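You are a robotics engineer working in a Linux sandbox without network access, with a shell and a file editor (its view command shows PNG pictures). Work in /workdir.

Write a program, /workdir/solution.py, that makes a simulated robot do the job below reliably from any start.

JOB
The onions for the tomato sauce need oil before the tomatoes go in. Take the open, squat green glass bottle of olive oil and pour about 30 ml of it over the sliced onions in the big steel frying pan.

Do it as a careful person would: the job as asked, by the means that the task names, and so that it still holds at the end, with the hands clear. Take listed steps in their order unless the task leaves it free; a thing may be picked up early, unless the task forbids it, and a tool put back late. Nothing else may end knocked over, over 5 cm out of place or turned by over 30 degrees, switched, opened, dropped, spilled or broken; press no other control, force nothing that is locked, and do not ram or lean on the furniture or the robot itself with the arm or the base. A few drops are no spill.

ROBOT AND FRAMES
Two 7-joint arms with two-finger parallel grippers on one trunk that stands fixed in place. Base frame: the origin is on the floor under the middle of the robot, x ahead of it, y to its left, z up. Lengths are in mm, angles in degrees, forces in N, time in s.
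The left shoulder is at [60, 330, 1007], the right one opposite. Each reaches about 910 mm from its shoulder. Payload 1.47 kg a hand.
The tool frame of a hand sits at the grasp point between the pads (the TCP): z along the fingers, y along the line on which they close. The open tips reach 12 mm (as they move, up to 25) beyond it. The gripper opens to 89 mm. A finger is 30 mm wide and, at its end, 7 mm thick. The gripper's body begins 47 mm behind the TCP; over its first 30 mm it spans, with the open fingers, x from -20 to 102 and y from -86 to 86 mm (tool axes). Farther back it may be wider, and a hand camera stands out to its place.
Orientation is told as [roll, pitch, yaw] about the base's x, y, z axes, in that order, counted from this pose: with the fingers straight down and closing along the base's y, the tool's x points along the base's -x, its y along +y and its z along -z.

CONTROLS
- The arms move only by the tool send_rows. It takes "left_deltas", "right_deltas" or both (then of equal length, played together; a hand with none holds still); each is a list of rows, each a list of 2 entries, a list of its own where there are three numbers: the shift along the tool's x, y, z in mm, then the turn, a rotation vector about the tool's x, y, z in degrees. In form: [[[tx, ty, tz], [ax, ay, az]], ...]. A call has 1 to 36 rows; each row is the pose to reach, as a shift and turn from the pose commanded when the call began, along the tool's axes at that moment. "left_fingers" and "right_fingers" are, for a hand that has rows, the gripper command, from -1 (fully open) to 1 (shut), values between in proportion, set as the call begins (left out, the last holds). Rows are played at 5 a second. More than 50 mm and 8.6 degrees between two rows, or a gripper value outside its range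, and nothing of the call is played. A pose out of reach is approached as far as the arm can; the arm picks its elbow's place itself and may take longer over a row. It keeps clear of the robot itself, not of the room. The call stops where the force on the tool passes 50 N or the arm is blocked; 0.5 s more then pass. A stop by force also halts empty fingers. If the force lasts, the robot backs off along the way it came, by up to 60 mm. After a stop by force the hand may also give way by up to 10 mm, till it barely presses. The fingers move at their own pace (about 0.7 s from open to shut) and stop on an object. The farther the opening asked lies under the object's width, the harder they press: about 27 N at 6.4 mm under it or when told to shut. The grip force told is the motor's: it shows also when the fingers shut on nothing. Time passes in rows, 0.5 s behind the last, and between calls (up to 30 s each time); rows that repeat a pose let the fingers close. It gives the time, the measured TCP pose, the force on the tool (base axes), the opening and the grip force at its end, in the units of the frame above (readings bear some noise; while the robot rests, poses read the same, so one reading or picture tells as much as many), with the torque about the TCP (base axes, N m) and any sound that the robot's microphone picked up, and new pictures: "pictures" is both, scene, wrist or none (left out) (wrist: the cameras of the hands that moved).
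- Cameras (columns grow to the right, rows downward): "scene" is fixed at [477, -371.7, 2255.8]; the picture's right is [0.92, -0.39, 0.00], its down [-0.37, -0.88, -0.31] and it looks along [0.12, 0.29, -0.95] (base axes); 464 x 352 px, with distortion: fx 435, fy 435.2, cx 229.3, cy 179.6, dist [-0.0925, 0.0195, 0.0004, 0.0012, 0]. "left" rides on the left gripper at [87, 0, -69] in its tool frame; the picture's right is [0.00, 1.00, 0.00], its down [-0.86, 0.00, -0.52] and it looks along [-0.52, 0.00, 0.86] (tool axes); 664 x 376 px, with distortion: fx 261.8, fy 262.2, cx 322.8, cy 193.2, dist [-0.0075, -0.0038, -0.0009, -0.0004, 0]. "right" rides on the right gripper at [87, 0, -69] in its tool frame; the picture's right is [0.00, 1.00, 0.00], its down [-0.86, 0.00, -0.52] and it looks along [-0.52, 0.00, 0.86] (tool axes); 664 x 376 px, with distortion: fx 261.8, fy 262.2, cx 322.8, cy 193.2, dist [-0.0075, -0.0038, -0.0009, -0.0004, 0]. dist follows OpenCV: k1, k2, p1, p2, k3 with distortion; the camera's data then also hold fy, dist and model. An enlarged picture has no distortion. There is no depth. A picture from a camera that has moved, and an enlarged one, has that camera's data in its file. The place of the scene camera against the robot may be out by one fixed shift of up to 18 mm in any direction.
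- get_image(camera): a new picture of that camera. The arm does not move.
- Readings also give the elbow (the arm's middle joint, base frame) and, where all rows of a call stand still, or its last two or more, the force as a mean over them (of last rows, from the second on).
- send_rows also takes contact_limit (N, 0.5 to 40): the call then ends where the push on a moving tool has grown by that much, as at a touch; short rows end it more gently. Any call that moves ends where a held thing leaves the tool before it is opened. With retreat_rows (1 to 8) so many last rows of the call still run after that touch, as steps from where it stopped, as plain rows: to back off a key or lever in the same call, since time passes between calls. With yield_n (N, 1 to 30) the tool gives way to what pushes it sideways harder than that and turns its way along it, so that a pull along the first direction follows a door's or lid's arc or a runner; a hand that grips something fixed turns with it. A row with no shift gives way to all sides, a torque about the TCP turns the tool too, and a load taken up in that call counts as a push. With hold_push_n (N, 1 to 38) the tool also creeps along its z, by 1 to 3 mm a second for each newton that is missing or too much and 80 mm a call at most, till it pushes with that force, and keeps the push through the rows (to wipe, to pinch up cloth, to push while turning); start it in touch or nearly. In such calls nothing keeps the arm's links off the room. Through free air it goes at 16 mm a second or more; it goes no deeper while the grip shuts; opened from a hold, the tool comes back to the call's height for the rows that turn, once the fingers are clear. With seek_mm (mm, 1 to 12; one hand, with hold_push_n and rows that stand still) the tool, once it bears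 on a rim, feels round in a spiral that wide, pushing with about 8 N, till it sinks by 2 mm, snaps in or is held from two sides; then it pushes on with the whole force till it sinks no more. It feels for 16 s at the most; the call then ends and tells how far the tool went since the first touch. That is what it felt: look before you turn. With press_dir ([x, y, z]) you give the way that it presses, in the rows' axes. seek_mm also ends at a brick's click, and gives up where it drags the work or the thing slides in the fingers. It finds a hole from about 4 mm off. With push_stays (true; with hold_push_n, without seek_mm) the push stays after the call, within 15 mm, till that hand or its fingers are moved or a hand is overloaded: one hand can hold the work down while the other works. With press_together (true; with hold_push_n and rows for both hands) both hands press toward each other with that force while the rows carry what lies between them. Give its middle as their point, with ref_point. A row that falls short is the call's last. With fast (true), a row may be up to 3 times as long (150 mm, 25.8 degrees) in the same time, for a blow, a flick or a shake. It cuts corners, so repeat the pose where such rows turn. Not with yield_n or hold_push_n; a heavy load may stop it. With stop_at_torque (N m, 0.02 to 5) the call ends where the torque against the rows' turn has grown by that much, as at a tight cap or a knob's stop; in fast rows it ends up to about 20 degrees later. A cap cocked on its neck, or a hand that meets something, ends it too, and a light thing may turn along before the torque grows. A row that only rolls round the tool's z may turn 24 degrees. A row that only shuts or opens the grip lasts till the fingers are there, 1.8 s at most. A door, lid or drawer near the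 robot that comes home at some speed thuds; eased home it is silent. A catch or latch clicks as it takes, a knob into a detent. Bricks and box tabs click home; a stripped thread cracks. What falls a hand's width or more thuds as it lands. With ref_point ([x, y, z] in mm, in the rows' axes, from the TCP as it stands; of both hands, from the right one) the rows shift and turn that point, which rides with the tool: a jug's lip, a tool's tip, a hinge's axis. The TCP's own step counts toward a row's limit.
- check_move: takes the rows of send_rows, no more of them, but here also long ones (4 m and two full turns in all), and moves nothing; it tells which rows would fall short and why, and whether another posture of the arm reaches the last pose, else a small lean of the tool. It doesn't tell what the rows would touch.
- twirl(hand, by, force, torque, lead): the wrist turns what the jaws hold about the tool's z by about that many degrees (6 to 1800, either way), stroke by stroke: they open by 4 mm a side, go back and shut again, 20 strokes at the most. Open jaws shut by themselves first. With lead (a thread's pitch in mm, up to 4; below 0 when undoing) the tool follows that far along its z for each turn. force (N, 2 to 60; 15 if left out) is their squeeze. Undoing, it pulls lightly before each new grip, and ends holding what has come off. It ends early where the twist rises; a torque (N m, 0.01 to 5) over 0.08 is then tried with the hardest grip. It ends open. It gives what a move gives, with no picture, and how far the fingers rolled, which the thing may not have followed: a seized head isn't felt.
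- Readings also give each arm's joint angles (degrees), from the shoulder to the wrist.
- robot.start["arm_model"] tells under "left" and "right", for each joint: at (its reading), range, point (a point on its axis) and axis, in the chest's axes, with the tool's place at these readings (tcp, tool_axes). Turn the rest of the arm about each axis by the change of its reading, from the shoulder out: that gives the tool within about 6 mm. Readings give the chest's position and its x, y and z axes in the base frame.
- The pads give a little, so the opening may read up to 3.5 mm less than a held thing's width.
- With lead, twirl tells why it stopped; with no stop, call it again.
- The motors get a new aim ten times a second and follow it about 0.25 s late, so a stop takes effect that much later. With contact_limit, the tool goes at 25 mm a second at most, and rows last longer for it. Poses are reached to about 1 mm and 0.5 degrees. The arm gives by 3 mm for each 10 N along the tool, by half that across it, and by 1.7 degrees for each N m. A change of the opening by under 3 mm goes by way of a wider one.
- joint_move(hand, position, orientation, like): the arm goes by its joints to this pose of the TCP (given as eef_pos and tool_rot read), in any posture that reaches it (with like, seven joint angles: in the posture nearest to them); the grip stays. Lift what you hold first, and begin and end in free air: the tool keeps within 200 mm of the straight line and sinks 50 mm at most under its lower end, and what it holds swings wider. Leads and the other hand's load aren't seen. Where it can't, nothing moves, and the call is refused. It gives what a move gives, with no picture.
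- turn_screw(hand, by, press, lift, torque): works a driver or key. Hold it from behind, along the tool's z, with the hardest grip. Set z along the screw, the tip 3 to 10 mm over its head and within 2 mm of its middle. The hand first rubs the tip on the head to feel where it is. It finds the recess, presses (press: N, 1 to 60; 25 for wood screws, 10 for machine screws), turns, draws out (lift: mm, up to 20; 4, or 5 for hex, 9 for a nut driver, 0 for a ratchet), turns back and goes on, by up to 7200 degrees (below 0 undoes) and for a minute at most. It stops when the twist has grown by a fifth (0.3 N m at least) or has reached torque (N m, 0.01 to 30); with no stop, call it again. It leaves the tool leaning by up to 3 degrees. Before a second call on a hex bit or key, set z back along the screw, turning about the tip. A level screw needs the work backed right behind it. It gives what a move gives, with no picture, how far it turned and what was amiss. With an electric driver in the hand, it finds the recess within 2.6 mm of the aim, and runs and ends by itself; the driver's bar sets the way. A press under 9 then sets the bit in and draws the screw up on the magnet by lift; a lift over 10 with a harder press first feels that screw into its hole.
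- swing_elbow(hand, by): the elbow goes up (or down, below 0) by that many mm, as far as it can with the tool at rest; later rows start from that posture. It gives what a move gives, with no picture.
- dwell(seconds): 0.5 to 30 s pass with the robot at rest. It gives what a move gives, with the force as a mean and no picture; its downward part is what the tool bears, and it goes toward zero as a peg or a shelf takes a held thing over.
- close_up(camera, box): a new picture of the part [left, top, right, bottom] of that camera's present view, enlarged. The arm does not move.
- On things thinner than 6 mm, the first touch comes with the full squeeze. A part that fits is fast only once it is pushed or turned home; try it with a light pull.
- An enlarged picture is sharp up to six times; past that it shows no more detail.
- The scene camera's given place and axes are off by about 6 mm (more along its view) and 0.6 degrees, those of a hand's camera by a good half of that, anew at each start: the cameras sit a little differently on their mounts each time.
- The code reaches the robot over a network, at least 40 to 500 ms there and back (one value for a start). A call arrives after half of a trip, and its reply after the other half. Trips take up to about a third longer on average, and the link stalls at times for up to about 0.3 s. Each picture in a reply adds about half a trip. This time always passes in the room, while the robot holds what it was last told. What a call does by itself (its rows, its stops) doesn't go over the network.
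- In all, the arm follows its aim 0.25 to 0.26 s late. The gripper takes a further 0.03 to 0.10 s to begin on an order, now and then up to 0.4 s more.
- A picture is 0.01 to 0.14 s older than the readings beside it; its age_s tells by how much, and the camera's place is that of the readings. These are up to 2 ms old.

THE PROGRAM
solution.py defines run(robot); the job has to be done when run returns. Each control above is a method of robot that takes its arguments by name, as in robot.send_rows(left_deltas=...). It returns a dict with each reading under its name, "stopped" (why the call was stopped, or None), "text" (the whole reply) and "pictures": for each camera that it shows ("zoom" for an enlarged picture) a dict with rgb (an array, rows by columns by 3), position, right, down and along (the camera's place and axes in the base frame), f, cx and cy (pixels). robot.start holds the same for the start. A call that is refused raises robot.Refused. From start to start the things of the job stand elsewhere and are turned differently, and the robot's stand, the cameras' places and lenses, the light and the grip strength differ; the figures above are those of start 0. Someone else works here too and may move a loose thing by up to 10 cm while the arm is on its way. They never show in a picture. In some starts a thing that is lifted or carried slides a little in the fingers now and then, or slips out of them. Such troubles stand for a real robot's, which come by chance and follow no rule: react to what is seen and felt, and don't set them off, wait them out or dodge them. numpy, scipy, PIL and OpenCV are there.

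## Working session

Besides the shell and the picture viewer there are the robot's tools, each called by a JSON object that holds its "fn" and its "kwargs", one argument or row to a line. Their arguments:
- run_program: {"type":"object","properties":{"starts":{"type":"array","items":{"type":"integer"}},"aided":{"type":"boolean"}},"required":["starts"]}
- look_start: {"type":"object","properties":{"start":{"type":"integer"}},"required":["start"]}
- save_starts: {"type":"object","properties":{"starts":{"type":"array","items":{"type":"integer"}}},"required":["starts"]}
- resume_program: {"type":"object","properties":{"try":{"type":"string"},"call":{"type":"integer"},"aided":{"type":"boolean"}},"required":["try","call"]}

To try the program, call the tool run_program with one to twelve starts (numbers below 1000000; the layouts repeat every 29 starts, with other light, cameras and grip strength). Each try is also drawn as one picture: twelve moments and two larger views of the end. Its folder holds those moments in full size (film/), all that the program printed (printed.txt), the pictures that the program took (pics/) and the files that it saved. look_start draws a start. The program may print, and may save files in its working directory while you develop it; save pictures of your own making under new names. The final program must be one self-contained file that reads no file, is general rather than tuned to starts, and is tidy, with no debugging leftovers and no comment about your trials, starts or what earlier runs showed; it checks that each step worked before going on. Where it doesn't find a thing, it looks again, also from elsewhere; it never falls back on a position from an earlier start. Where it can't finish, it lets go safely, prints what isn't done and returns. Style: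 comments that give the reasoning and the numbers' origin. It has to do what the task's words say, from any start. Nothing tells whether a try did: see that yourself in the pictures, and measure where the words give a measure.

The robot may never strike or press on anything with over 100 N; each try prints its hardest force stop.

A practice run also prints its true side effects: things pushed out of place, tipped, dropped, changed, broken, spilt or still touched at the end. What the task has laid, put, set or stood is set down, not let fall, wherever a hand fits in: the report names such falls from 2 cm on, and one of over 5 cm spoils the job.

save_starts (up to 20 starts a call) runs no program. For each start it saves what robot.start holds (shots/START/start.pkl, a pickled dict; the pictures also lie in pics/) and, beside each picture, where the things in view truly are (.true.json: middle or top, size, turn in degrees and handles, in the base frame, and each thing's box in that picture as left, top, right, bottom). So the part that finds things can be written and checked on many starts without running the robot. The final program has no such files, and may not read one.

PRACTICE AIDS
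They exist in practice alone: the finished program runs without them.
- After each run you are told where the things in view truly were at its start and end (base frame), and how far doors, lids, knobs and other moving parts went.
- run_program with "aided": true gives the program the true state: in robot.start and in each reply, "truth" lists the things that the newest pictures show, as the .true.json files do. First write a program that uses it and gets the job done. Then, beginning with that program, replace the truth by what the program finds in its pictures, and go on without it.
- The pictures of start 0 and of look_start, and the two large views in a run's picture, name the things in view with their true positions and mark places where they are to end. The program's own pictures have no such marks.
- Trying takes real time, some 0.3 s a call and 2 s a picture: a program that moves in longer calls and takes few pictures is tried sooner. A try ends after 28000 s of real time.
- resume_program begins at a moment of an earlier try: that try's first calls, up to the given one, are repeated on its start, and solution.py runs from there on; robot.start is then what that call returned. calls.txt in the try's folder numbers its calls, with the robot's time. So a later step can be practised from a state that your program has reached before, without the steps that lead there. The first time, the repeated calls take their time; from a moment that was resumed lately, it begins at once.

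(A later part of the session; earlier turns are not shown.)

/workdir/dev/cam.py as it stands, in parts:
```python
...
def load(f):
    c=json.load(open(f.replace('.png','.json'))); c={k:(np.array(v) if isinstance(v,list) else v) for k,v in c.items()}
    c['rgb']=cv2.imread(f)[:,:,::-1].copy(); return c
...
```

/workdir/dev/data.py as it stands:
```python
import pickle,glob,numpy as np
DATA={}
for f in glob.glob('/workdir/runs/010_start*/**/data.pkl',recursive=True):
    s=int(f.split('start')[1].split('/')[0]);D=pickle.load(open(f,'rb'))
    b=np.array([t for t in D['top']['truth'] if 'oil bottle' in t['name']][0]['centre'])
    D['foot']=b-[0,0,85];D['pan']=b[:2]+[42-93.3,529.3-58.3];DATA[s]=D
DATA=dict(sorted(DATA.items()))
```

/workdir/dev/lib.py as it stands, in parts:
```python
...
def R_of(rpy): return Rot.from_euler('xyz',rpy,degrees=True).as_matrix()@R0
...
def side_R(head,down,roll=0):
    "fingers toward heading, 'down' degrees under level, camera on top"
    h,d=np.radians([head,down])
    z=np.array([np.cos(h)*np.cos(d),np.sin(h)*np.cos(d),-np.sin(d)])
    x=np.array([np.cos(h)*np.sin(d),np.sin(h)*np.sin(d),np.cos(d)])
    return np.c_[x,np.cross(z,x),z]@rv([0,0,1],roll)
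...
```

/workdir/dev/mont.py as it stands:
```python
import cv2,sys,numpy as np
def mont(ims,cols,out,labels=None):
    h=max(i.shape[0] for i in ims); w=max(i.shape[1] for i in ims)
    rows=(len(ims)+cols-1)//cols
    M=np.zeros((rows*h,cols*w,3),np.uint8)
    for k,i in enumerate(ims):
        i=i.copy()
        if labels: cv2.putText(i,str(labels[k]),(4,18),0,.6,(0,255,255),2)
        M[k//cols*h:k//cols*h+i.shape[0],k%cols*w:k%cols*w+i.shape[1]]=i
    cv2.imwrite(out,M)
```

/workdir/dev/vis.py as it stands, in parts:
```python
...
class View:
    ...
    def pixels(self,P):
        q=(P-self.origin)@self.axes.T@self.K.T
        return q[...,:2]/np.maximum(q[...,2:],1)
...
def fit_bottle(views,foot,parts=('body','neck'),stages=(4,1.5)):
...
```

View /workdir/dev/m.png

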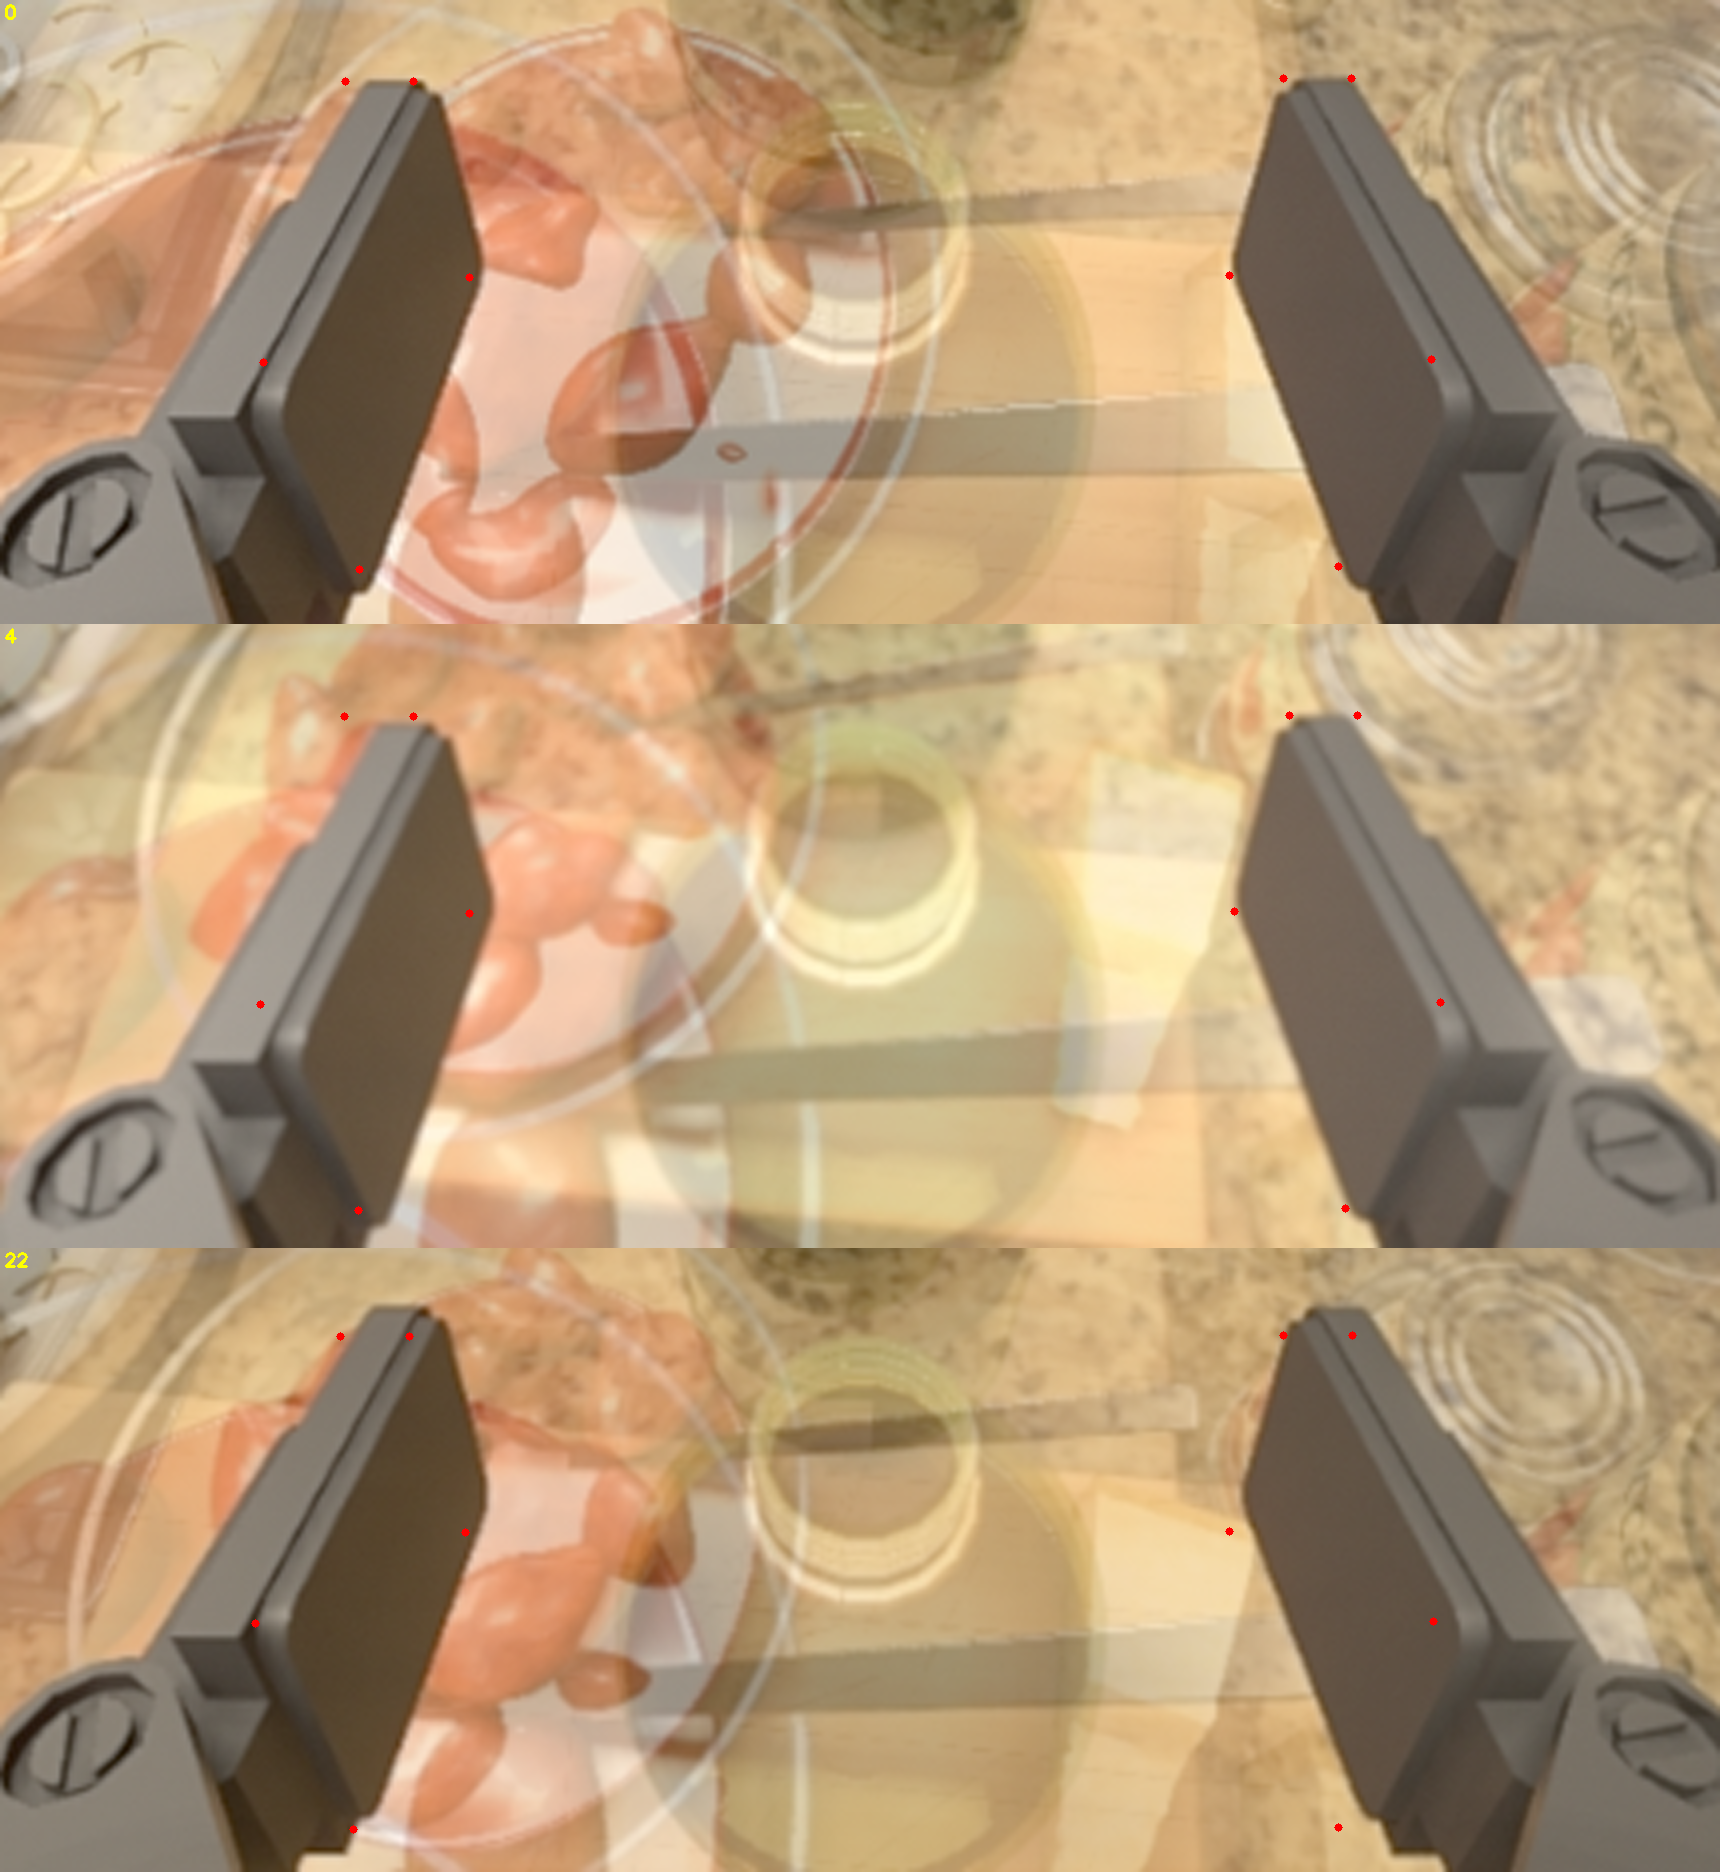

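```bash
cd /workdir/dev; cat > t3.py <<'E'
from vis import *
from data import *
from lib import R_of
import time
np.set_printoptions(suppress=True,linewidth=200,precision=1)
def mount_error(shots,zt=13.5,xb=14):
    # shots: (view,p,R,width)
    def score(offs):
        tot=0
        for v,p,R,w in shots:
            h=w/2
            red=cv2.GaussianBlur(np.log(v.rgb[...,0]+20),(0,0),1.)
            for side in (1,-1):
                for a,b in (((-xb,h,-18),(-xb,h,zt-2)),((-xb+2,h,zt),(xb-2,h,zt)),((15,h+2,zt),(15,h+6,zt)),((15,h+7,zt-1),(15,h+7,-3))):
                    P=p+(np.linspace(a,b,12)*[1,side,1])@R.T
                    uv=v.pixels(P[None]-(offs@v.axes)[:,None])
                    d=uv[:,-1]-uv[:,0];n=side*np.c_[d[:,1],-d[:,0]];n/=np.linalg.norm(n,axis=1,keepdims=True)
                    o=uv+n[:,None];i=uv-n[:,None]
                    g=map_coordinates(red,[o[...,1],o[...,0]],order=1,mode='nearest')-map_coordinates(red,[i[...,1],i[...,0]],order=1,mode='nearest')
                    tot=tot+g.mean(1)
        return tot/len(shots)/8
    best=np.zeros(3)
    for span,step in ((12,1),(1,.2)):
        G=best+np.mgrid[-span:span+.01:step,-span:span+.01:step,-span:span+.01:step].reshape(3,-1).T*[.75,.75,1.5]
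        s=score(G);best=G[s.argmax()]
    return best,s.max()
E=[];M=[]
for s,D in DATA.items():
    t=time.time()
    K=('look','near','top')
    V=[View(D[k]['pictures']['right']) for k in K]
    sh=[(v,np.array(D[k]['right_eef_pos']),R_of(D[k]['right_tool_rot']),D[k]['right_width']) for v,k in zip(V,K)]
    m,sc=mount_error(sh);m1,_=mount_error(sh[:1])
    for v in V:v.origin=v.origin+m@v.axes
    o=[]
    for vs,parts in (([0],('body','neck')),([1],('body','neck')),([2],('body','neck')),([1,2],('neck',)),([1,2],('body','neck'))):
        f,c=fit_bottle([V[i] for i in vs],D['foot']+[5,3,-5],parts);o.append(f-D['foot'])
    print(s,m,m1-m,round(sc,2),*o,round(time.time()-t,1));E.append(o);M.append(m)
print(np.mean(M,0),np.std(M,0));print(np.mean(E,0),np.std(E,0))
E
python t3.py
```

```text
0 [-1.  -1.2 -1.2] [-0.2 -0.1  0. ] 0.48 [  9.    1.6 -10.8] [ 6.4  1.6 -3.9] [ 2.5  0.8 -0.1] [ 3.1  0.8 -1.4] [ 2.9  1.  -0.9] 3.0
3 [ 0.5 -1.5 -1.5] [0.  0.2 0. ] 0.38 [ 12.1  -0.2 -16.2] [ 8.   1.3 -5.9] [ 3.4  0.9 -2.7] [ 3.   0.7 -1.4] [ 3.6  0.8 -2.3] 2.9
4 [-1.5 -1.9 -3. ] [ 0.3  0.  -0.3] 0.36 [ 21.3   2.7 -21. ] [ 9.6  1.  -6. ] [ 3.8 -0.1 -1.9] [ 3.7  0.4 -1.3] [ 3.8  0.2 -1.3] 2.6
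5 [ 0.2 -2.5  7.5] [ 0.1 -0.3  0. ] 0.38 [ 7.5  1.9 -8.1] [ 7.1  1.4 -3.9] [2.2 0.3 1. ] [ 2.7  0.6 -0.4] [2.4 0.6 0.3] 2.9
14 [ 4.2 -2.8  9. ] [0.  0.3 0. ] 0.36 [ 15.    1.7 -15.5] [ 7.7  0.9 -3.9] [ 3.5  0.5 -0.8] [ 3.6  0.4 -0.8] [ 3.7  0.5 -0.6] 2.7
22 [-2.1  1.8 -0.9] [-0.3 -0.1  0.3] 0.43 [ 10.8   1.8 -11.4] [ 7.   1.1 -3.6] [2.4 0.6 0.6] [ 3.   0.6 -0.7] [2.7 0.7 0. ] 2.8
23 [-0.9  0.3  4.8] [-0.1  0.   0.3] 0.41 [ 12.6   0.1 -11.4] [ 8.6  0.5 -4.1] [ 3.8 -0.1 -1.2] [3.2 0.2 0.2] [ 3.8 -0.1 -0.3] 2.2
25 [1.2 2.  9. ] [ 0.1 -0.2  0. ] 0.4 [ 14.6   1.  -11.9] [ 7.2  0.2 -2.2] [ 3.5  0.2 -0.6] [ 2.9 -0.1  1.1] [3.5 0.  0.6] 1.9
28 [-1.9 -3.9 10.8] [0.  0.  0.3] 0.37 [ 12.8   2.  -11.6] [ 7.5  1.2 -3.6] [3.2 0.4 0.2] [3.  0.6 0.4] [ 3.4  0.6 -0.1] 2.0
31 [-1.   3.2  5.7] [0.  0.1 0. ] 0.37 [ 11.2   0.4 -11.6] [ 8.1  0.1 -4.6] [ 3.1  0.3 -1.5] [ 2.8 -0.  -0.3] [ 3.2  0.1 -0.7] 2.0
[-0.3 -0.7  4. ] [1.8 2.2 4.9]
[[ 12.7   1.3 -12.9]
 [  7.7   0.9  -4.2]
 [  3.1   0.4  -0.7]
 [  3.1   0.4  -0.5]
 [  3.3   0.4  -0.5]] [[3.6 0.9 3.4]
 [0.9 0.5 1.1]
 [0.6 0.3 1.1]
 [0.3 0.3 0.8]
 [0.5 0.3 0.8]]
```

```bash
cd /workdir/dev; cat ../runs/008_start1/printed.txt | cut -c1-150; ls ../runs/008_start1/pics/*.png | xargs -n1 basename | tr '\n' ' '; ls ../runs/009_start2/pics/*.png | xargs -n1 basename | tr '\n' ' '
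```

```text
 t15.8 w35.6 g27.5 T0.16 tilt0 [-67.5   0.2  24.1]
 t17.7 w35.6 g27.6 T0.03 tilt0 [-67.5   0.2  24.4]
   t 48.5 mean F [0.02, 0.02, -8.43] w 35.6
 t60.3 w35.6 g27.8 T0.09 tilt0 [-67.6   0.7  24.2]
20 t63.4 w35.6 g27.7 T0.33 tilt18 [-68.5  -2.1  24.6]
40 t67.3 w35.6 g28.3 T0.58 tilt37 [-68.4  -2.6  24.6]
50 t70.1 w35.6 g27.7 T0.64 tilt47 [-68.1  -2.9  25.2]
60 t72.0 w35.6 g28.1 T0.70 tilt57 [-68.9  -2.9  24.8]
70 t74.0 w35.6 g27.9 T0.80 tilt67 [-68.7  -3.3  24.9]
72.0 t76.5 w35.6 g28.3 T0.81 tilt69 [-68.3  -2.9  24.5]
   t 87.3 mean F [-0.01, -0.02, -8.55] w 35.6
74.0 t88.8 w35.6 g27.7 T0.78 tilt71 [-69.   -3.2  24.5]
   t 99.5 mean F [0.07, 0.03, -8.48] w 35.6
76.0 t101.2 w35.6 g28.3 T0.84 tilt73 [-68.2  -2.7  24.1]
   t 111.9 mean F [0.03, 0.01, -8.48] w 35.6
78.0 t113.4 w35.6 g27.5 T0.82 tilt75 [-68.5  -3.   24.3]
   t 124.2 mean F [-0.04, 0.06, -8.56] w 35.6
80.0 t125.8 w35.6 g28.0 T0.83 tilt77 [-68.3  -2.8  24.8]
   t 136.6 mean F [0.02, 0.04, -8.47] w 35.6
81.0 t137.6 w35.6 g27.7 T0.82 tilt78 [-69.   -2.6  24.9]
   t 148.4 mean F [-0.02, -0.02, -8.44] w 35.6
82.0 t149.7 w35.6 g27.9 T0.85 tilt79 [-68.9  -2.9  24.7]
   t 160.4 mean F [-0.08, -0.06, -8.47] w 35.6
83.0 t161.5 w35.6 g27.7 T0.86 tilt80 [-68.3  -3.2  24.6]
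   t 172.2 mean F [0.0, -0.02, -8.55] w 35.6
84.0 t173.5 w35.6 g27.4 T0.86 tilt81 [-68.7  -3.2  24.1]
   t 184.2 mean F [0.02, 0.03, -8.5] w 35.6
85.0 t185.5 w35.6 g27.4 T0.86 tilt82 [-68.5  -3.3  24.9]
   t 196.2 mean F [-0.01, 0.06, -8.5] w 35.6
86.0 t197.3 w35.6 g28.0 T0.84 tilt83 [-69.1  -3.3  24.4]
   t 208.1 mean F [0.04, 0.0, -8.43] w 35.6
87.0 t209.4 w35.6 g28.2 T0.83 tilt84 [-68.2  -2.8  24.5]
   t 220.1 mean F [-0.03, -0.06, -8.37] w 35.6
88.0 t221.4 w35.6 g28.1 T0.82 tilt85 [-68.2  -3.5  24.3]
   t 232.1 mean F [-0.03, -0.03, -8.13] w 35.6
89.0 t233.3 w35.6 g28.3 T0.80 tilt86 [-68.   -2.8  24.3]
   t 244.1 mean F [0.05, -0.1, -7.99] w 35.6
 t249.2 w35.6 g28.1 T0.70 tilt57 [-68.5  -3.1  24.7]
 t256.4 w35.6 g27.6 T0.06 tilt3 [-68.6  -2.8  24.2]
   t 287.2 mean F [0.03, 0.02, -7.93] w 35.6
000_left.png 000_right.png 000_scene.png 004_right.png 008_right.png 009_right.png 013_right.png 015_right.png 016_right.png 018_right.png 019_right.png 020_right.png 022_right.png 025_right.png 028_right.png 031_right.png 034_right.png 037_right.png 040_right.png 043_right.png 046_right.png 049_right.png 052_right.png 055_right.png 058_right.png 061_right.png 063_scene.png 064_right.png 065_right.png 065_scene.png 066_right.png 066_scene.png 000_left.png 000_right.png 000_scene.png 008_right.png 012_right.png 016_right.png 016_scene.png 017_left.png 017_scene.png 018_scene.png 021_left.png 021_right.png 021_scene.png 022_left.png 022_right.png 022_scene.png 023_left.png 023_right.png 023_scene.png 024_left.png 024_right.png 024_scene.png 025_left.png 025_right.png 025_scene.png 028_scene.png 029_scene.png 030_scene.png 031_scene.png 
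```

```bash
cd /workdir/dev; cat > v.py <<'E'
import sys,glob
from mont import *
d=glob.glob(f'/workdir/runs/{sys.argv[1]}')[0]
f=[]
for p in sys.argv[3:]: f+=sorted(glob.glob(f'{d}/pics/{p}*.png'))
mont([cv2.imread(i) for i in f],int(sys.argv[2]),'/workdir/dev/m.png',[i.split('/')[-1] for i in f])
E
python - <<'E'
from mont import *
f=[f'../runs/008_start1/pics/{n:03d}_right.png' for n in (34,43,46,49,52,55,58,61,64)]+[f'../runs/009_start2/pics/{n}.png' for n in ('021_left','025_left','025_right')]
mont([cv2.imread(i) for i in f],3,'m.png',[i[8:] for i in f])
E
```

```text
(no output)
```

View /workdir/dev/m.png

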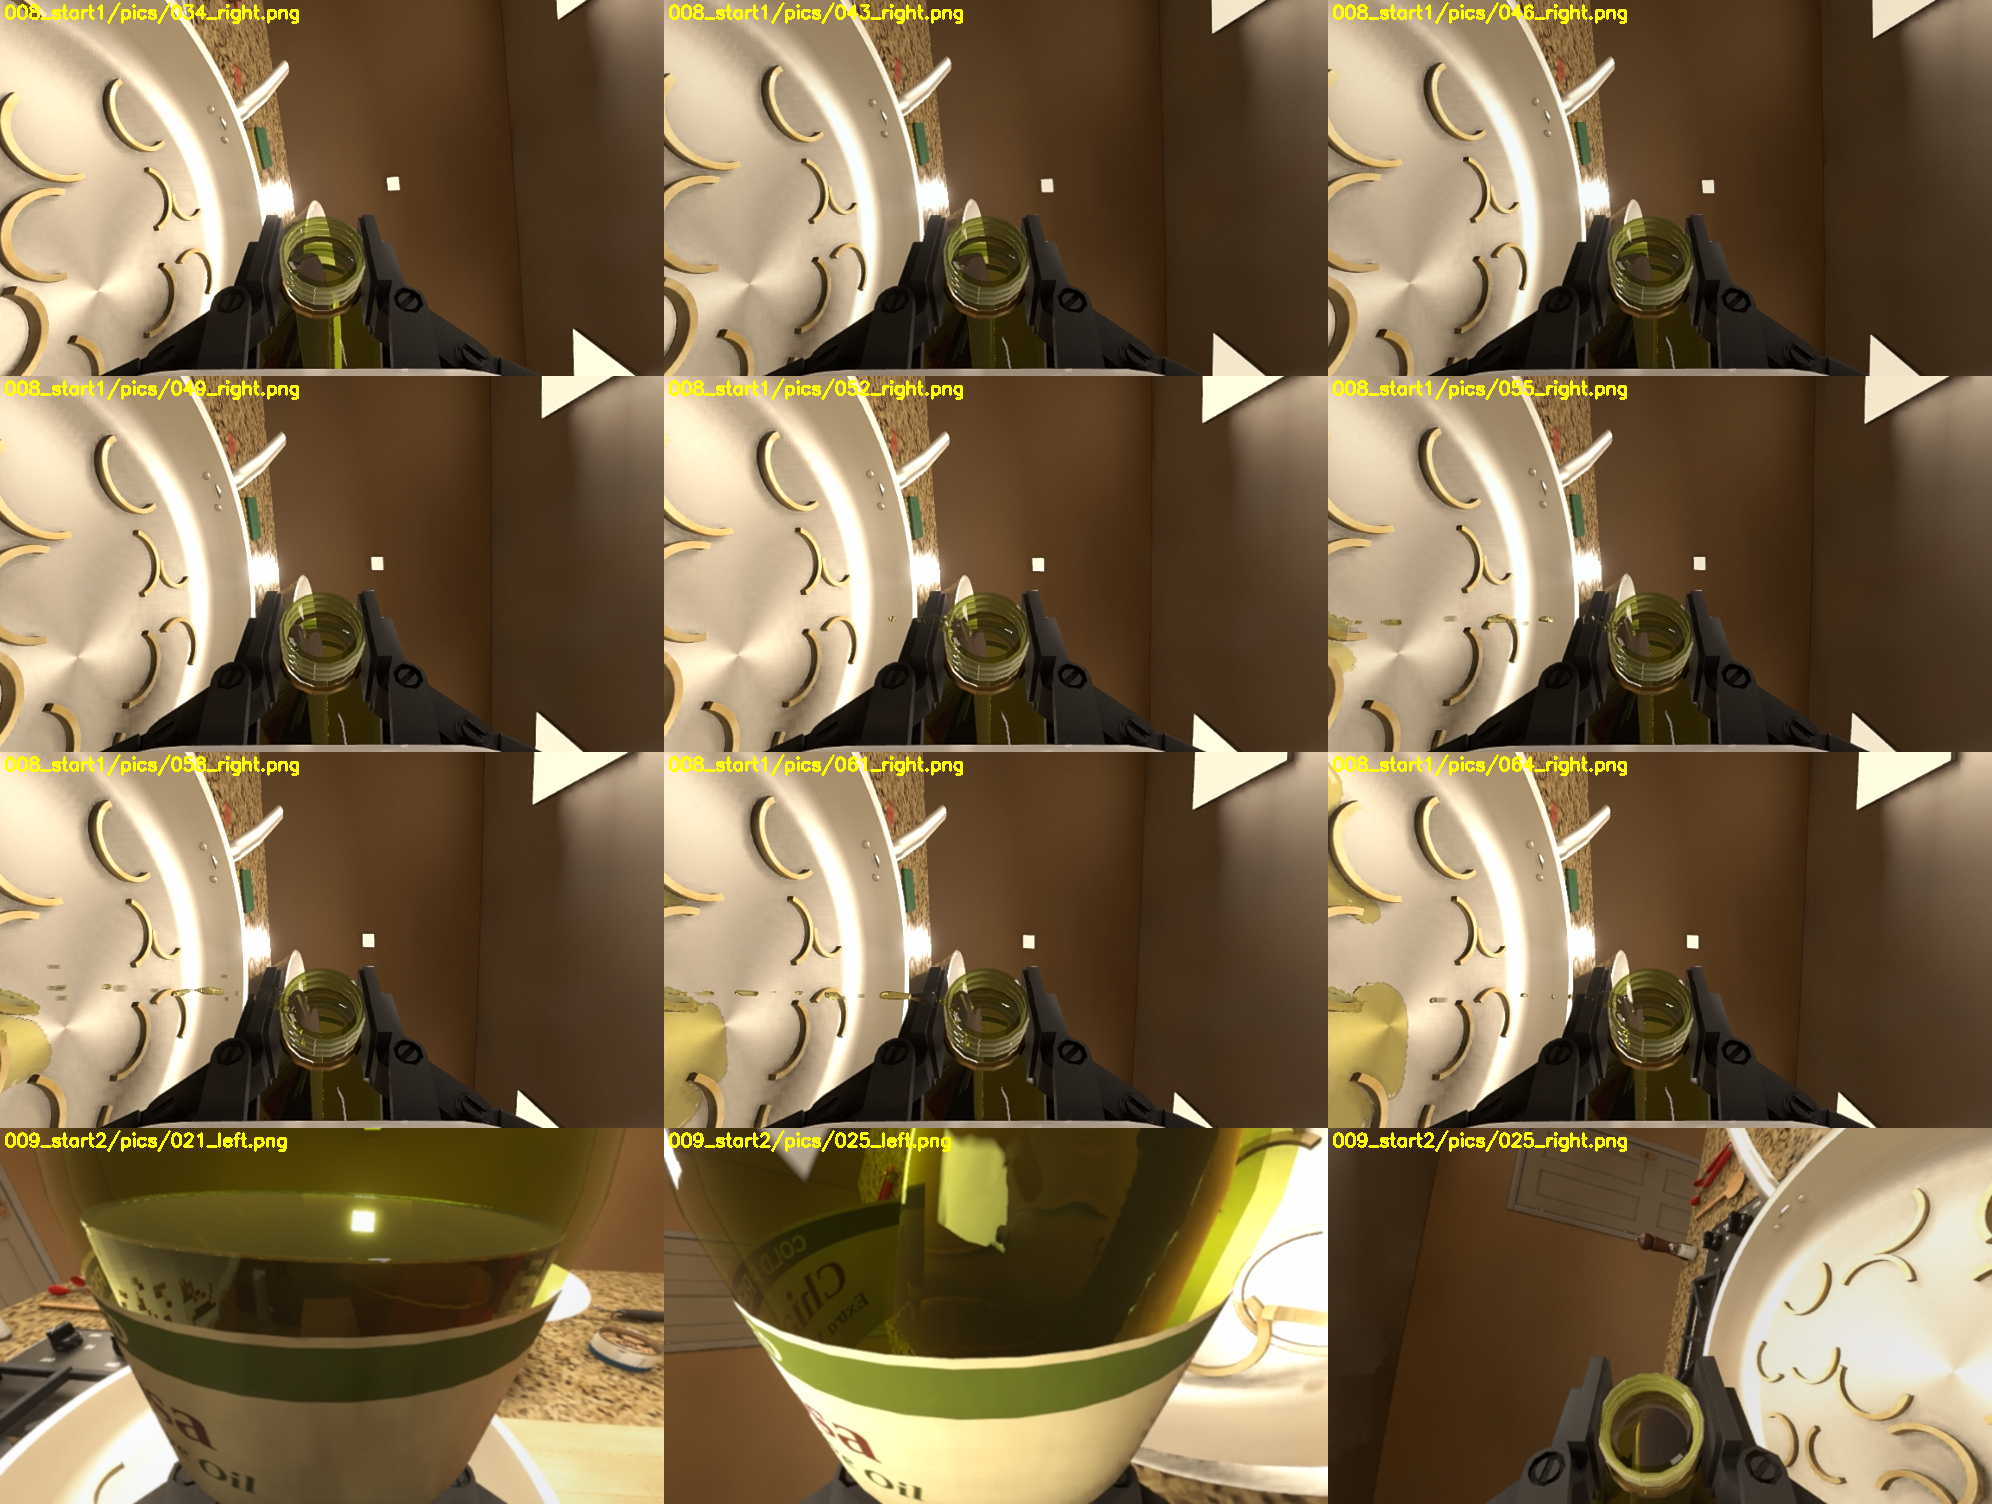

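```bash
cd /workdir/dev; cat > p1.py <<'E'
"""Pour about 30 ml of olive oil over the onions in the frying pan.

The bottle is wider than the jaws, so only its short neck can be gripped, and
it weighs 0.85 kg. It is therefore handled with two hands: the right holds the
neck and the left supports the base. The oil is measured by the weight that the
two hands lose. Lengths are in mm, angles in degrees, forces in N.
"""
import cv2
import numpy as np
from scipy.ndimage import map_coordinates
from scipy.optimize import least_squares
from scipy.spatial.transform import Rotation

X, Y, Z = np.eye(3)
HANDS = ("right", "left")

# The things' sizes, measured in pictures. Outlines are (height, radius).
BOTTLE_BODY = np.array([[55, 54], [72, 54], [85, 51], [100, 44], [115, 35], [130, 25], [140, 18]])
BOTTLE_NECK = np.array([[153, 17.5], [159, 17.5], [164, 17.5], [169, 17.5]])
GLASS = 3
PAN_RADIUS = 191
PAN_DEPTH = 70


# ------------------------------------------------------------------ geometry

def shift(vector):
    """A pure translation. All poses are 4 x 4 matrices."""
    pose = np.eye(4)
    pose[:3, 3] = vector
    return pose


def turn(axis, degrees):
    pose = np.eye(4)
    pose[:3, :3] = Rotation.from_rotvec(axis * degrees, degrees=True).as_matrix()
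    return pose


def pointing(heading, down):
    """Fingers toward a heading and so far below level, the camera on top."""
    return turn(Z, heading) @ turn(Y, 90 + down) @ turn(Z, 180)


def measured_pose(reply, hand):
    roll, pitch, yaw = reply[hand + "_tool_rot"]
    return (shift(reply[hand + "_eef_pos"])
            @ turn(Z, yaw) @ turn(Y, pitch) @ turn(X, roll) @ turn(Y, 180))


def as_row(pose):
    """A relative pose as a shift and a rotation vector."""
    return [pose[:3, 3].tolist(),
            Rotation.from_matrix(pose[:3, :3]).as_rotvec(degrees=True).tolist()]


def glide(start, goal, mm=30, degrees=5.5):
    """Poses on a straight way that eases in and out, so that oil doesn't slosh.

    mm and degrees are the mean step. The longest step is 1.5 times that, which
    keeps the defaults under a row's limit of 50 mm and 8.6 degrees.
    """
    move, spin = np.array(as_row(np.linalg.inv(start) @ goal))
    count = int(max(np.linalg.norm(move) / mm, np.linalg.norm(spin) / degrees)) + 1
    parts = np.arange(1, count + 1) / count
    return [start @ shift(move * s) @ turn(spin, s) for s in parts ** 2 * (3 - 2 * parts)]


# -------------------------------------------------------------------- seeing

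def ramp(value, zero, one):
    return np.clip((value - zero) / (one - zero), 0, 1)


def sample(image, pixels):
    return map_coordinates(image, [pixels[..., 1], pixels[..., 0]], order=1)


class View:
    """An undistorted picture with its camera."""

    def __init__(self, picture, mount_error=(0, 0, 0)):
        self.lens = np.array([[picture["f"], 0, picture["cx"]],
                              [0, picture.get("fy", picture["f"]), picture["cy"]],
                              [0, 0, 1]])
        self.axes = np.array([picture["right"], picture["down"], picture["along"]], float)
        self.origin = picture["position"] + np.array(mount_error) @ self.axes
        rgb = np.asarray(picture["rgb"], np.float32)
        rows, columns = rgb.shape[:2]
        maps = cv2.initUndistortRectifyMap(self.lens, np.array(picture.get("dist", [0] * 5), float),
                                           None, self.lens, (columns, rows), cv2.CV_32FC1)
        self.rgb = cv2.remap(rgb, *maps, cv2.INTER_LINEAR, borderMode=cv2.BORDER_REPLICATE)
        v, u = np.mgrid[:rows, :columns]
        self.rays = np.dstack([u, v, np.ones_like(u)]) @ np.linalg.inv(self.lens).T @ self.axes

        # Log ratios less their median don't depend on exposure or colour cast.
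        r, g, b = np.log(cv2.GaussianBlur(self.rgb, (0, 0), 0.7) + 4).transpose(2, 0, 1)
        green, yellow, self.light = (c - np.median(c) for c in (g - r, g - b, b))
        # The bottle's body passes little blue (yellow near 0.6), its ribbed
        # neck is pale green (green near 0.25), and steel is light and grey.
        self.body = ramp(yellow, 0.2, 0.5) * ramp(green, -0.25, -0.15) * ramp(green, 0.5, 0.4)
        self.neck = (ramp(green, 0.06, 0.19) * ramp(yellow, -0.15, -0.05)
                     * ramp(self.light, -1.3, -0.8) * ramp(self.rgb[..., 0], 252, 242))
        self.steel = ramp(self.light, 0.1, 0.7) * ramp(green, -0.12, -0.04)

    def pixels(self, points):
        seen = (points - self.origin) @ self.axes.T @ self.lens.T
        return seen[..., :2] / np.maximum(seen[..., 2:], 1e-6)


def find_mount_error(reply, hand):
    """How far a hand camera sits from its given place, along its own axes.

    The error is some millimetres, as much as the grip on the neck can spare.
    It is found by laying the fingertips' known edges on their dark outline.
    """
    view, tool = View(reply["pictures"][hand]), measured_pose(reply, hand)
    red = cv2.GaussianBlur(np.log(view.rgb[..., 0] + 20), (0, 0), 1)
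    y = reply[hand + "_width"] / 2
    # Fingers are 30 wide, 7 thick and end 12 beyond the TCP; the pad is bevelled.
    edges = [((-14, y, -18), (-14, y, 10)), ((-12, y, 12), (12, y, 12)),
             ((15, y + 2, 12), (15, y + 6, 12)), ((15, y + 7, 11), (15, y + 7, -3))]
    best = np.zeros(3)
    for span, step in ((14, 1), (1, 0.2)):
        ticks = np.arange(-span, span + step / 2, step)
        errors = best + np.stack(np.meshgrid(ticks, ticks, 1.5 * ticks), -1).reshape(-1, 3)
        contrast = 0
        for side in (1, -1):
            for ends in edges:
                points = tool[:3, 3] + np.linspace(*ends, 10) * [1, side, 1] @ tool[:3, :3].T
                pixels = view.pixels(points - (errors @ view.axes)[:, None])
                along = pixels[:, -1:] - pixels[:, :1]
                out = side * along[..., ::-1] * [1, -1] / np.linalg.norm(along, axis=2)[..., None]
                contrast = contrast + (sample(red, pixels + out) - sample(red, pixels - out)).sum(1)
        best = errors[contrast.argmax()]
    return best


def gaps(view, rays, foot, outline):
    """By how much each ray (columns) misses each disc of an outline (rows)."""
    slopes = rays[:, :2] / np.minimum(rays[:, 2:], -1e-3)
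    drops = foot[2] + outline[:, 0] - view.origin[2]
    hits = view.origin[:2] - foot[:2] + slopes * drops[:, None, None]
    return np.linalg.norm(hits, axis=2) - outline[:, 1:]


def fit_bottle(view, foot):
    """Refine a guess at the middle of the bottle's base; None if it isn't there."""
    rays = view.rays.reshape(-1, 3)

    def cover(place, chosen, outline, blur):
        gap = gaps(view, rays[chosen], place, outline)
        inside = 0.5 - 0.5 * np.tanh(gap.min(0) / blur)
        if outline is BOTTLE_NECK:  # rays down the bore meet no neck glass
            inside *= 0.5 + 0.5 * np.tanh((gap.max(0) + GLASS) / blur)
        return inside

    def misfit(place, parts, blur):
        return np.concatenate([(cover(place, chosen, outline, blur) - seen) / len(seen) ** 0.5
                               for chosen, outline, seen in parts])

    for blur in (6, 4, 1.5):
        margin = 4 * blur + 2
        to_neck = gaps(view, rays, foot, BOTTLE_NECK).min(0)
        to_body = gaps(view, rays, foot, BOTTLE_BODY).min(0)
        # Leave out where the neck's gold ring or the label (up to 50) hides the body.
        over_label = gaps(view, rays, foot, np.array([[40, 0], [64, 0]])).argmin(0) == 1
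        body = np.flatnonzero((to_body < margin) & (to_neck > 8) & over_label)[::5]
        neck = np.flatnonzero(to_neck < margin)
        parts = [(body, BOTTLE_BODY, view.body.ravel()[body]),
                 (neck, BOTTLE_NECK, view.neck.ravel()[neck])]
        if min(seen.sum() for _, _, seen in parts) < 20:
            return None
        foot = least_squares(misfit, foot, args=(parts, blur), ftol=1e-5,
                             bounds=(foot - 60, foot + 60)).x
    likeness = [np.corrcoef(cover(foot, chosen, outline, blur), seen)[0, 1]
                for chosen, outline, seen in parts]
    DEBUG.append(np.round(likeness, 2))
    return foot if all(value > 0.65 for value in likeness) else None


def find_bottle(view):
    """The middle of the upright bottle's base, or None."""
    mask = cv2.GaussianBlur(view.body, (0, 0), 2) > 0.5
    room = cv2.distanceTransform(np.pad(mask, 1).astype(np.uint8), cv2.DIST_L2, 5)[1:-1, 1:-1]
    for _ in range(3):
        # The body looks like a ball of radius 50, 80 above the base. The
        # largest disc that fits into its colour gives direction and range.
        row, column = np.unravel_index(room.argmax(), room.shape)
        radius = room[row, column]
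        if radius < 8:
            break
        middle = view.origin + view.rays[row, column] * view.lens[0, 0] * 50 / radius
        foot = fit_bottle(view, middle - 80 * Z)
        if foot is not None:
            return foot
        v, u = np.indices(room.shape)
        room[np.hypot(v - row, u - column) < 2 * radius] = 0
    return None


def from_above(view, image, middle, reach, cell):
    """The image laid on a level square about a point, and the cells' places."""
    ticks = np.arange(-reach, reach + 1, cell)
    places = middle + np.stack(np.meshgrid(ticks, ticks, [0]), -1)[:, :, 0]
    return sample(image, view.pixels(places)).astype(np.float32), places


def ring_mean(image, inner, outer, cell):
    """The mean over a ring about each cell."""
    ticks = np.arange(-(outer // cell), outer // cell + 1) * cell
    radius = np.hypot(*np.meshgrid(ticks, ticks))
    ring = ((radius >= inner) & (radius <= outer)).astype(np.float32)
    return cv2.filter2D(image, -1, ring / ring.sum(), borderType=cv2.BORDER_CONSTANT)


def slices(view):
    """Onion slices show as thin lines that are darker than the steel around."""
    return ramp(cv2.morphologyEx(view.light, cv2.MORPH_BLACKHAT, np.ones((7, 7))), 0.05, 0.15)


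def find_pan(view, heights, around, reach):
    """The middle of the pan's rim, or None.

    The pan is a light disc of known size with a darker surround. The slices in
    it tell it from a plain bowl or plate.
    """
    cell, best, best_score = 4, None, 0.0
    lines = slices(view)
    for height in heights:
        middle = np.r_[around[:2], height]
        steel, places = from_above(view, view.steel, middle, reach + PAN_RADIUS, cell)
        onion, _ = from_above(view, lines, middle, reach + PAN_RADIUS, cell)
        score = (ring_mean(steel, PAN_RADIUS - 12, PAN_RADIUS, cell)
                 - ring_mean(steel, PAN_RADIUS, PAN_RADIUS + 12, cell))
        on = ring_mean(onion * steel, 0, 120, cell)
        score *= ramp(on, 0.01, 0.03)
        if score.max() > best_score:
            best, best_score = places.reshape(-1, 3)[score.argmax()], score.max()
            dbg = (round(float(best_score), 2), round(float(on.ravel()[score.argmax()]), 3))
    DEBUG.append(dbg)
    return best
DEBUG=[]
E
cat > t4.py <<'E'
from p1 import *
from data import *
from lib import side_R,R_of
import time,cam
np.set_printoptions(suppress=True,linewidth=220,precision=2)
assert np.allclose(pointing(12,25)[:3,:3],side_R(12,25))
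E=[];M=[]
for s,D in DATA.items():
    assert np.allclose(measured_pose(D['top'],'right')[:3,:3],R_of(D['top']['right_tool_rot']))
    t=time.time();m=find_mount_error(D['look'],'right');t1=time.time()-t;o=[];DEBUG.clear()
    for k in ('look','near','top'):
        v=View(D[k]['pictures']['right'],m)
        f=find_bottle(v) if k!='top' else fit_bottle(v,f)
        o.append(None if f is None else (f-D['foot']).round(1))
    t2=time.time()-t
    v=View(D['look']['pictures']['left'])
    p=find_pan(v,np.arange(900,1200,10),v.origin+[250,0,0],450)
    print(s,m,*o,(p-np.r_[D['pan'],1060]).round(),*DEBUG,round(t1,1),round(t2,1),round(time.time()-t,1));M.append(m)
print(np.mean(M,0))
for n in ('000_scene','016_scene','021_scene','021_right','022_right','023_right','025_right','025_scene'):
    v=View(cam.load(f'../runs/009_start2/pics/{n}.png'));DEBUG.clear()
    print(n,find_pan(v,[1060],np.array([617,203]),150),DEBUG)
E
python t4.py
```

```text
0 [-1.2 -0.6 -2.4] [  8.8   1.6 -11.3] [ 5.8  1.5 -3.9] [1.3 0.8 0.5] [  6.   1. -10.] [0.98 0.95] [0.97 0.91] [0.97 0.88] (0.59, 0.149) 0.7 3.3 5.3
3 [ 0.4 -0.6 -3. ] [ 10.1  -0.1 -14.7] [ 6.6  1.3 -5.6] [ 1.8  0.8 -2.2] [  2.   2. -10.] [0.97 0.95] [0.97 0.94] [0.85 0.9 ] (0.55, 0.143) 0.6 2.9 5.0
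4 [-1.2 -1.2 -4.2] [ 20.4   2.3 -20.8] [ 9.   0.7 -6.1] [ 2.4 -0.6 -1.3] [  3.   1. -10.] [0.95 0.93] [0.97 0.93] [0.96 0.87] (0.6, 0.13) 0.6 3.0 5.0
5 [ 0.2 -2.   6.6] [ 7.3  1.9 -8.8] [ 5.9  1.2 -3.4] [1.1 0.1 1.8] [-3.  2.  0.] [0.99 0.93] [0.97 0.87] [0.94 0.88] (0.59, 0.134) 0.6 3.1 4.4
14 [ 4.2 -1.8  7.5] [ 14.3   1.6 -16.1] [ 7.5  0.9 -4.8] [1.7 0.3 0. ] [-2.  5.  0.] [0.97 0.88] [0.96 0.89] [0.89 0.87] (0.56, 0.137) 0.3 1.8 2.8
22 [-2.4  2.4 -1.8] [ 8.4  2.  -9.2] [ 5.9  1.4 -3.3] [1.4 0.8 1. ] [  3.   3. -10.] [0.95 0.94] [0.96 0.91] [0.98 0.89] (0.51, 0.142) 0.3 1.6 2.6
23 [-1.   1.   3.9] [ 11.7   0.2 -11.3] [ 7.   0.4 -3.4] [ 2.7 -0.1 -0.9] [  2.  -4. -10.] [0.97 0.96] [0.97 0.93] [0.96 0.91] (0.55, 0.135) 0.3 1.7 2.6
25 [1.4 2.4 7.5] [ 13.4   0.8 -10.6] [ 6.8 -0.  -2. ] [ 2.3 -0.1  0.3] [ -3.   0. -10.] [0.92 0.95] [0.97 0.93] [0.97 0.9 ] (0.49, 0.121) 0.3 1.6 2.6
28 [-2.  -3.   9.9] [ 12.3   2.2 -12.2] [ 6.5  1.1 -3.6] [1.9 0.4 0.3] [ 10.   2. -10.] [0.98 0.94] [0.97 0.92] [0.9  0.91] (0.51, 0.145) 0.3 1.6 2.6
31 [-1.2  4.2  4.5] [ 10.4   0.4 -12. ] [ 7.1  0.1 -4.8] [ 1.7  0.4 -1.4] [  4.  -8. -10.] [0.99 0.95] [0.97 0.91] [0.85 0.88] (0.54, 0.143) 0.3 1.6 2.5
[-0.28  0.08  2.85]
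000_scene [ 628  222 1060] [(0.52, 0.055)]
016_scene [ 628  222 1060] [(0.5, 0.052)]
021_scene [ 628  222 1060] [(0.43, 0.056)]
021_right [ 612  202 1060] [(0.36, 0.033)]
022_right [ 612  202 1060] [(0.21, 0.039)]
023_right [ 612  198 1060] [(0.17, 0.051)]
025_right [ 604  190 1060] [(0.15, 0.033)]
025_scene [ 628  222 1060] [(0.39, 0.058)]
```

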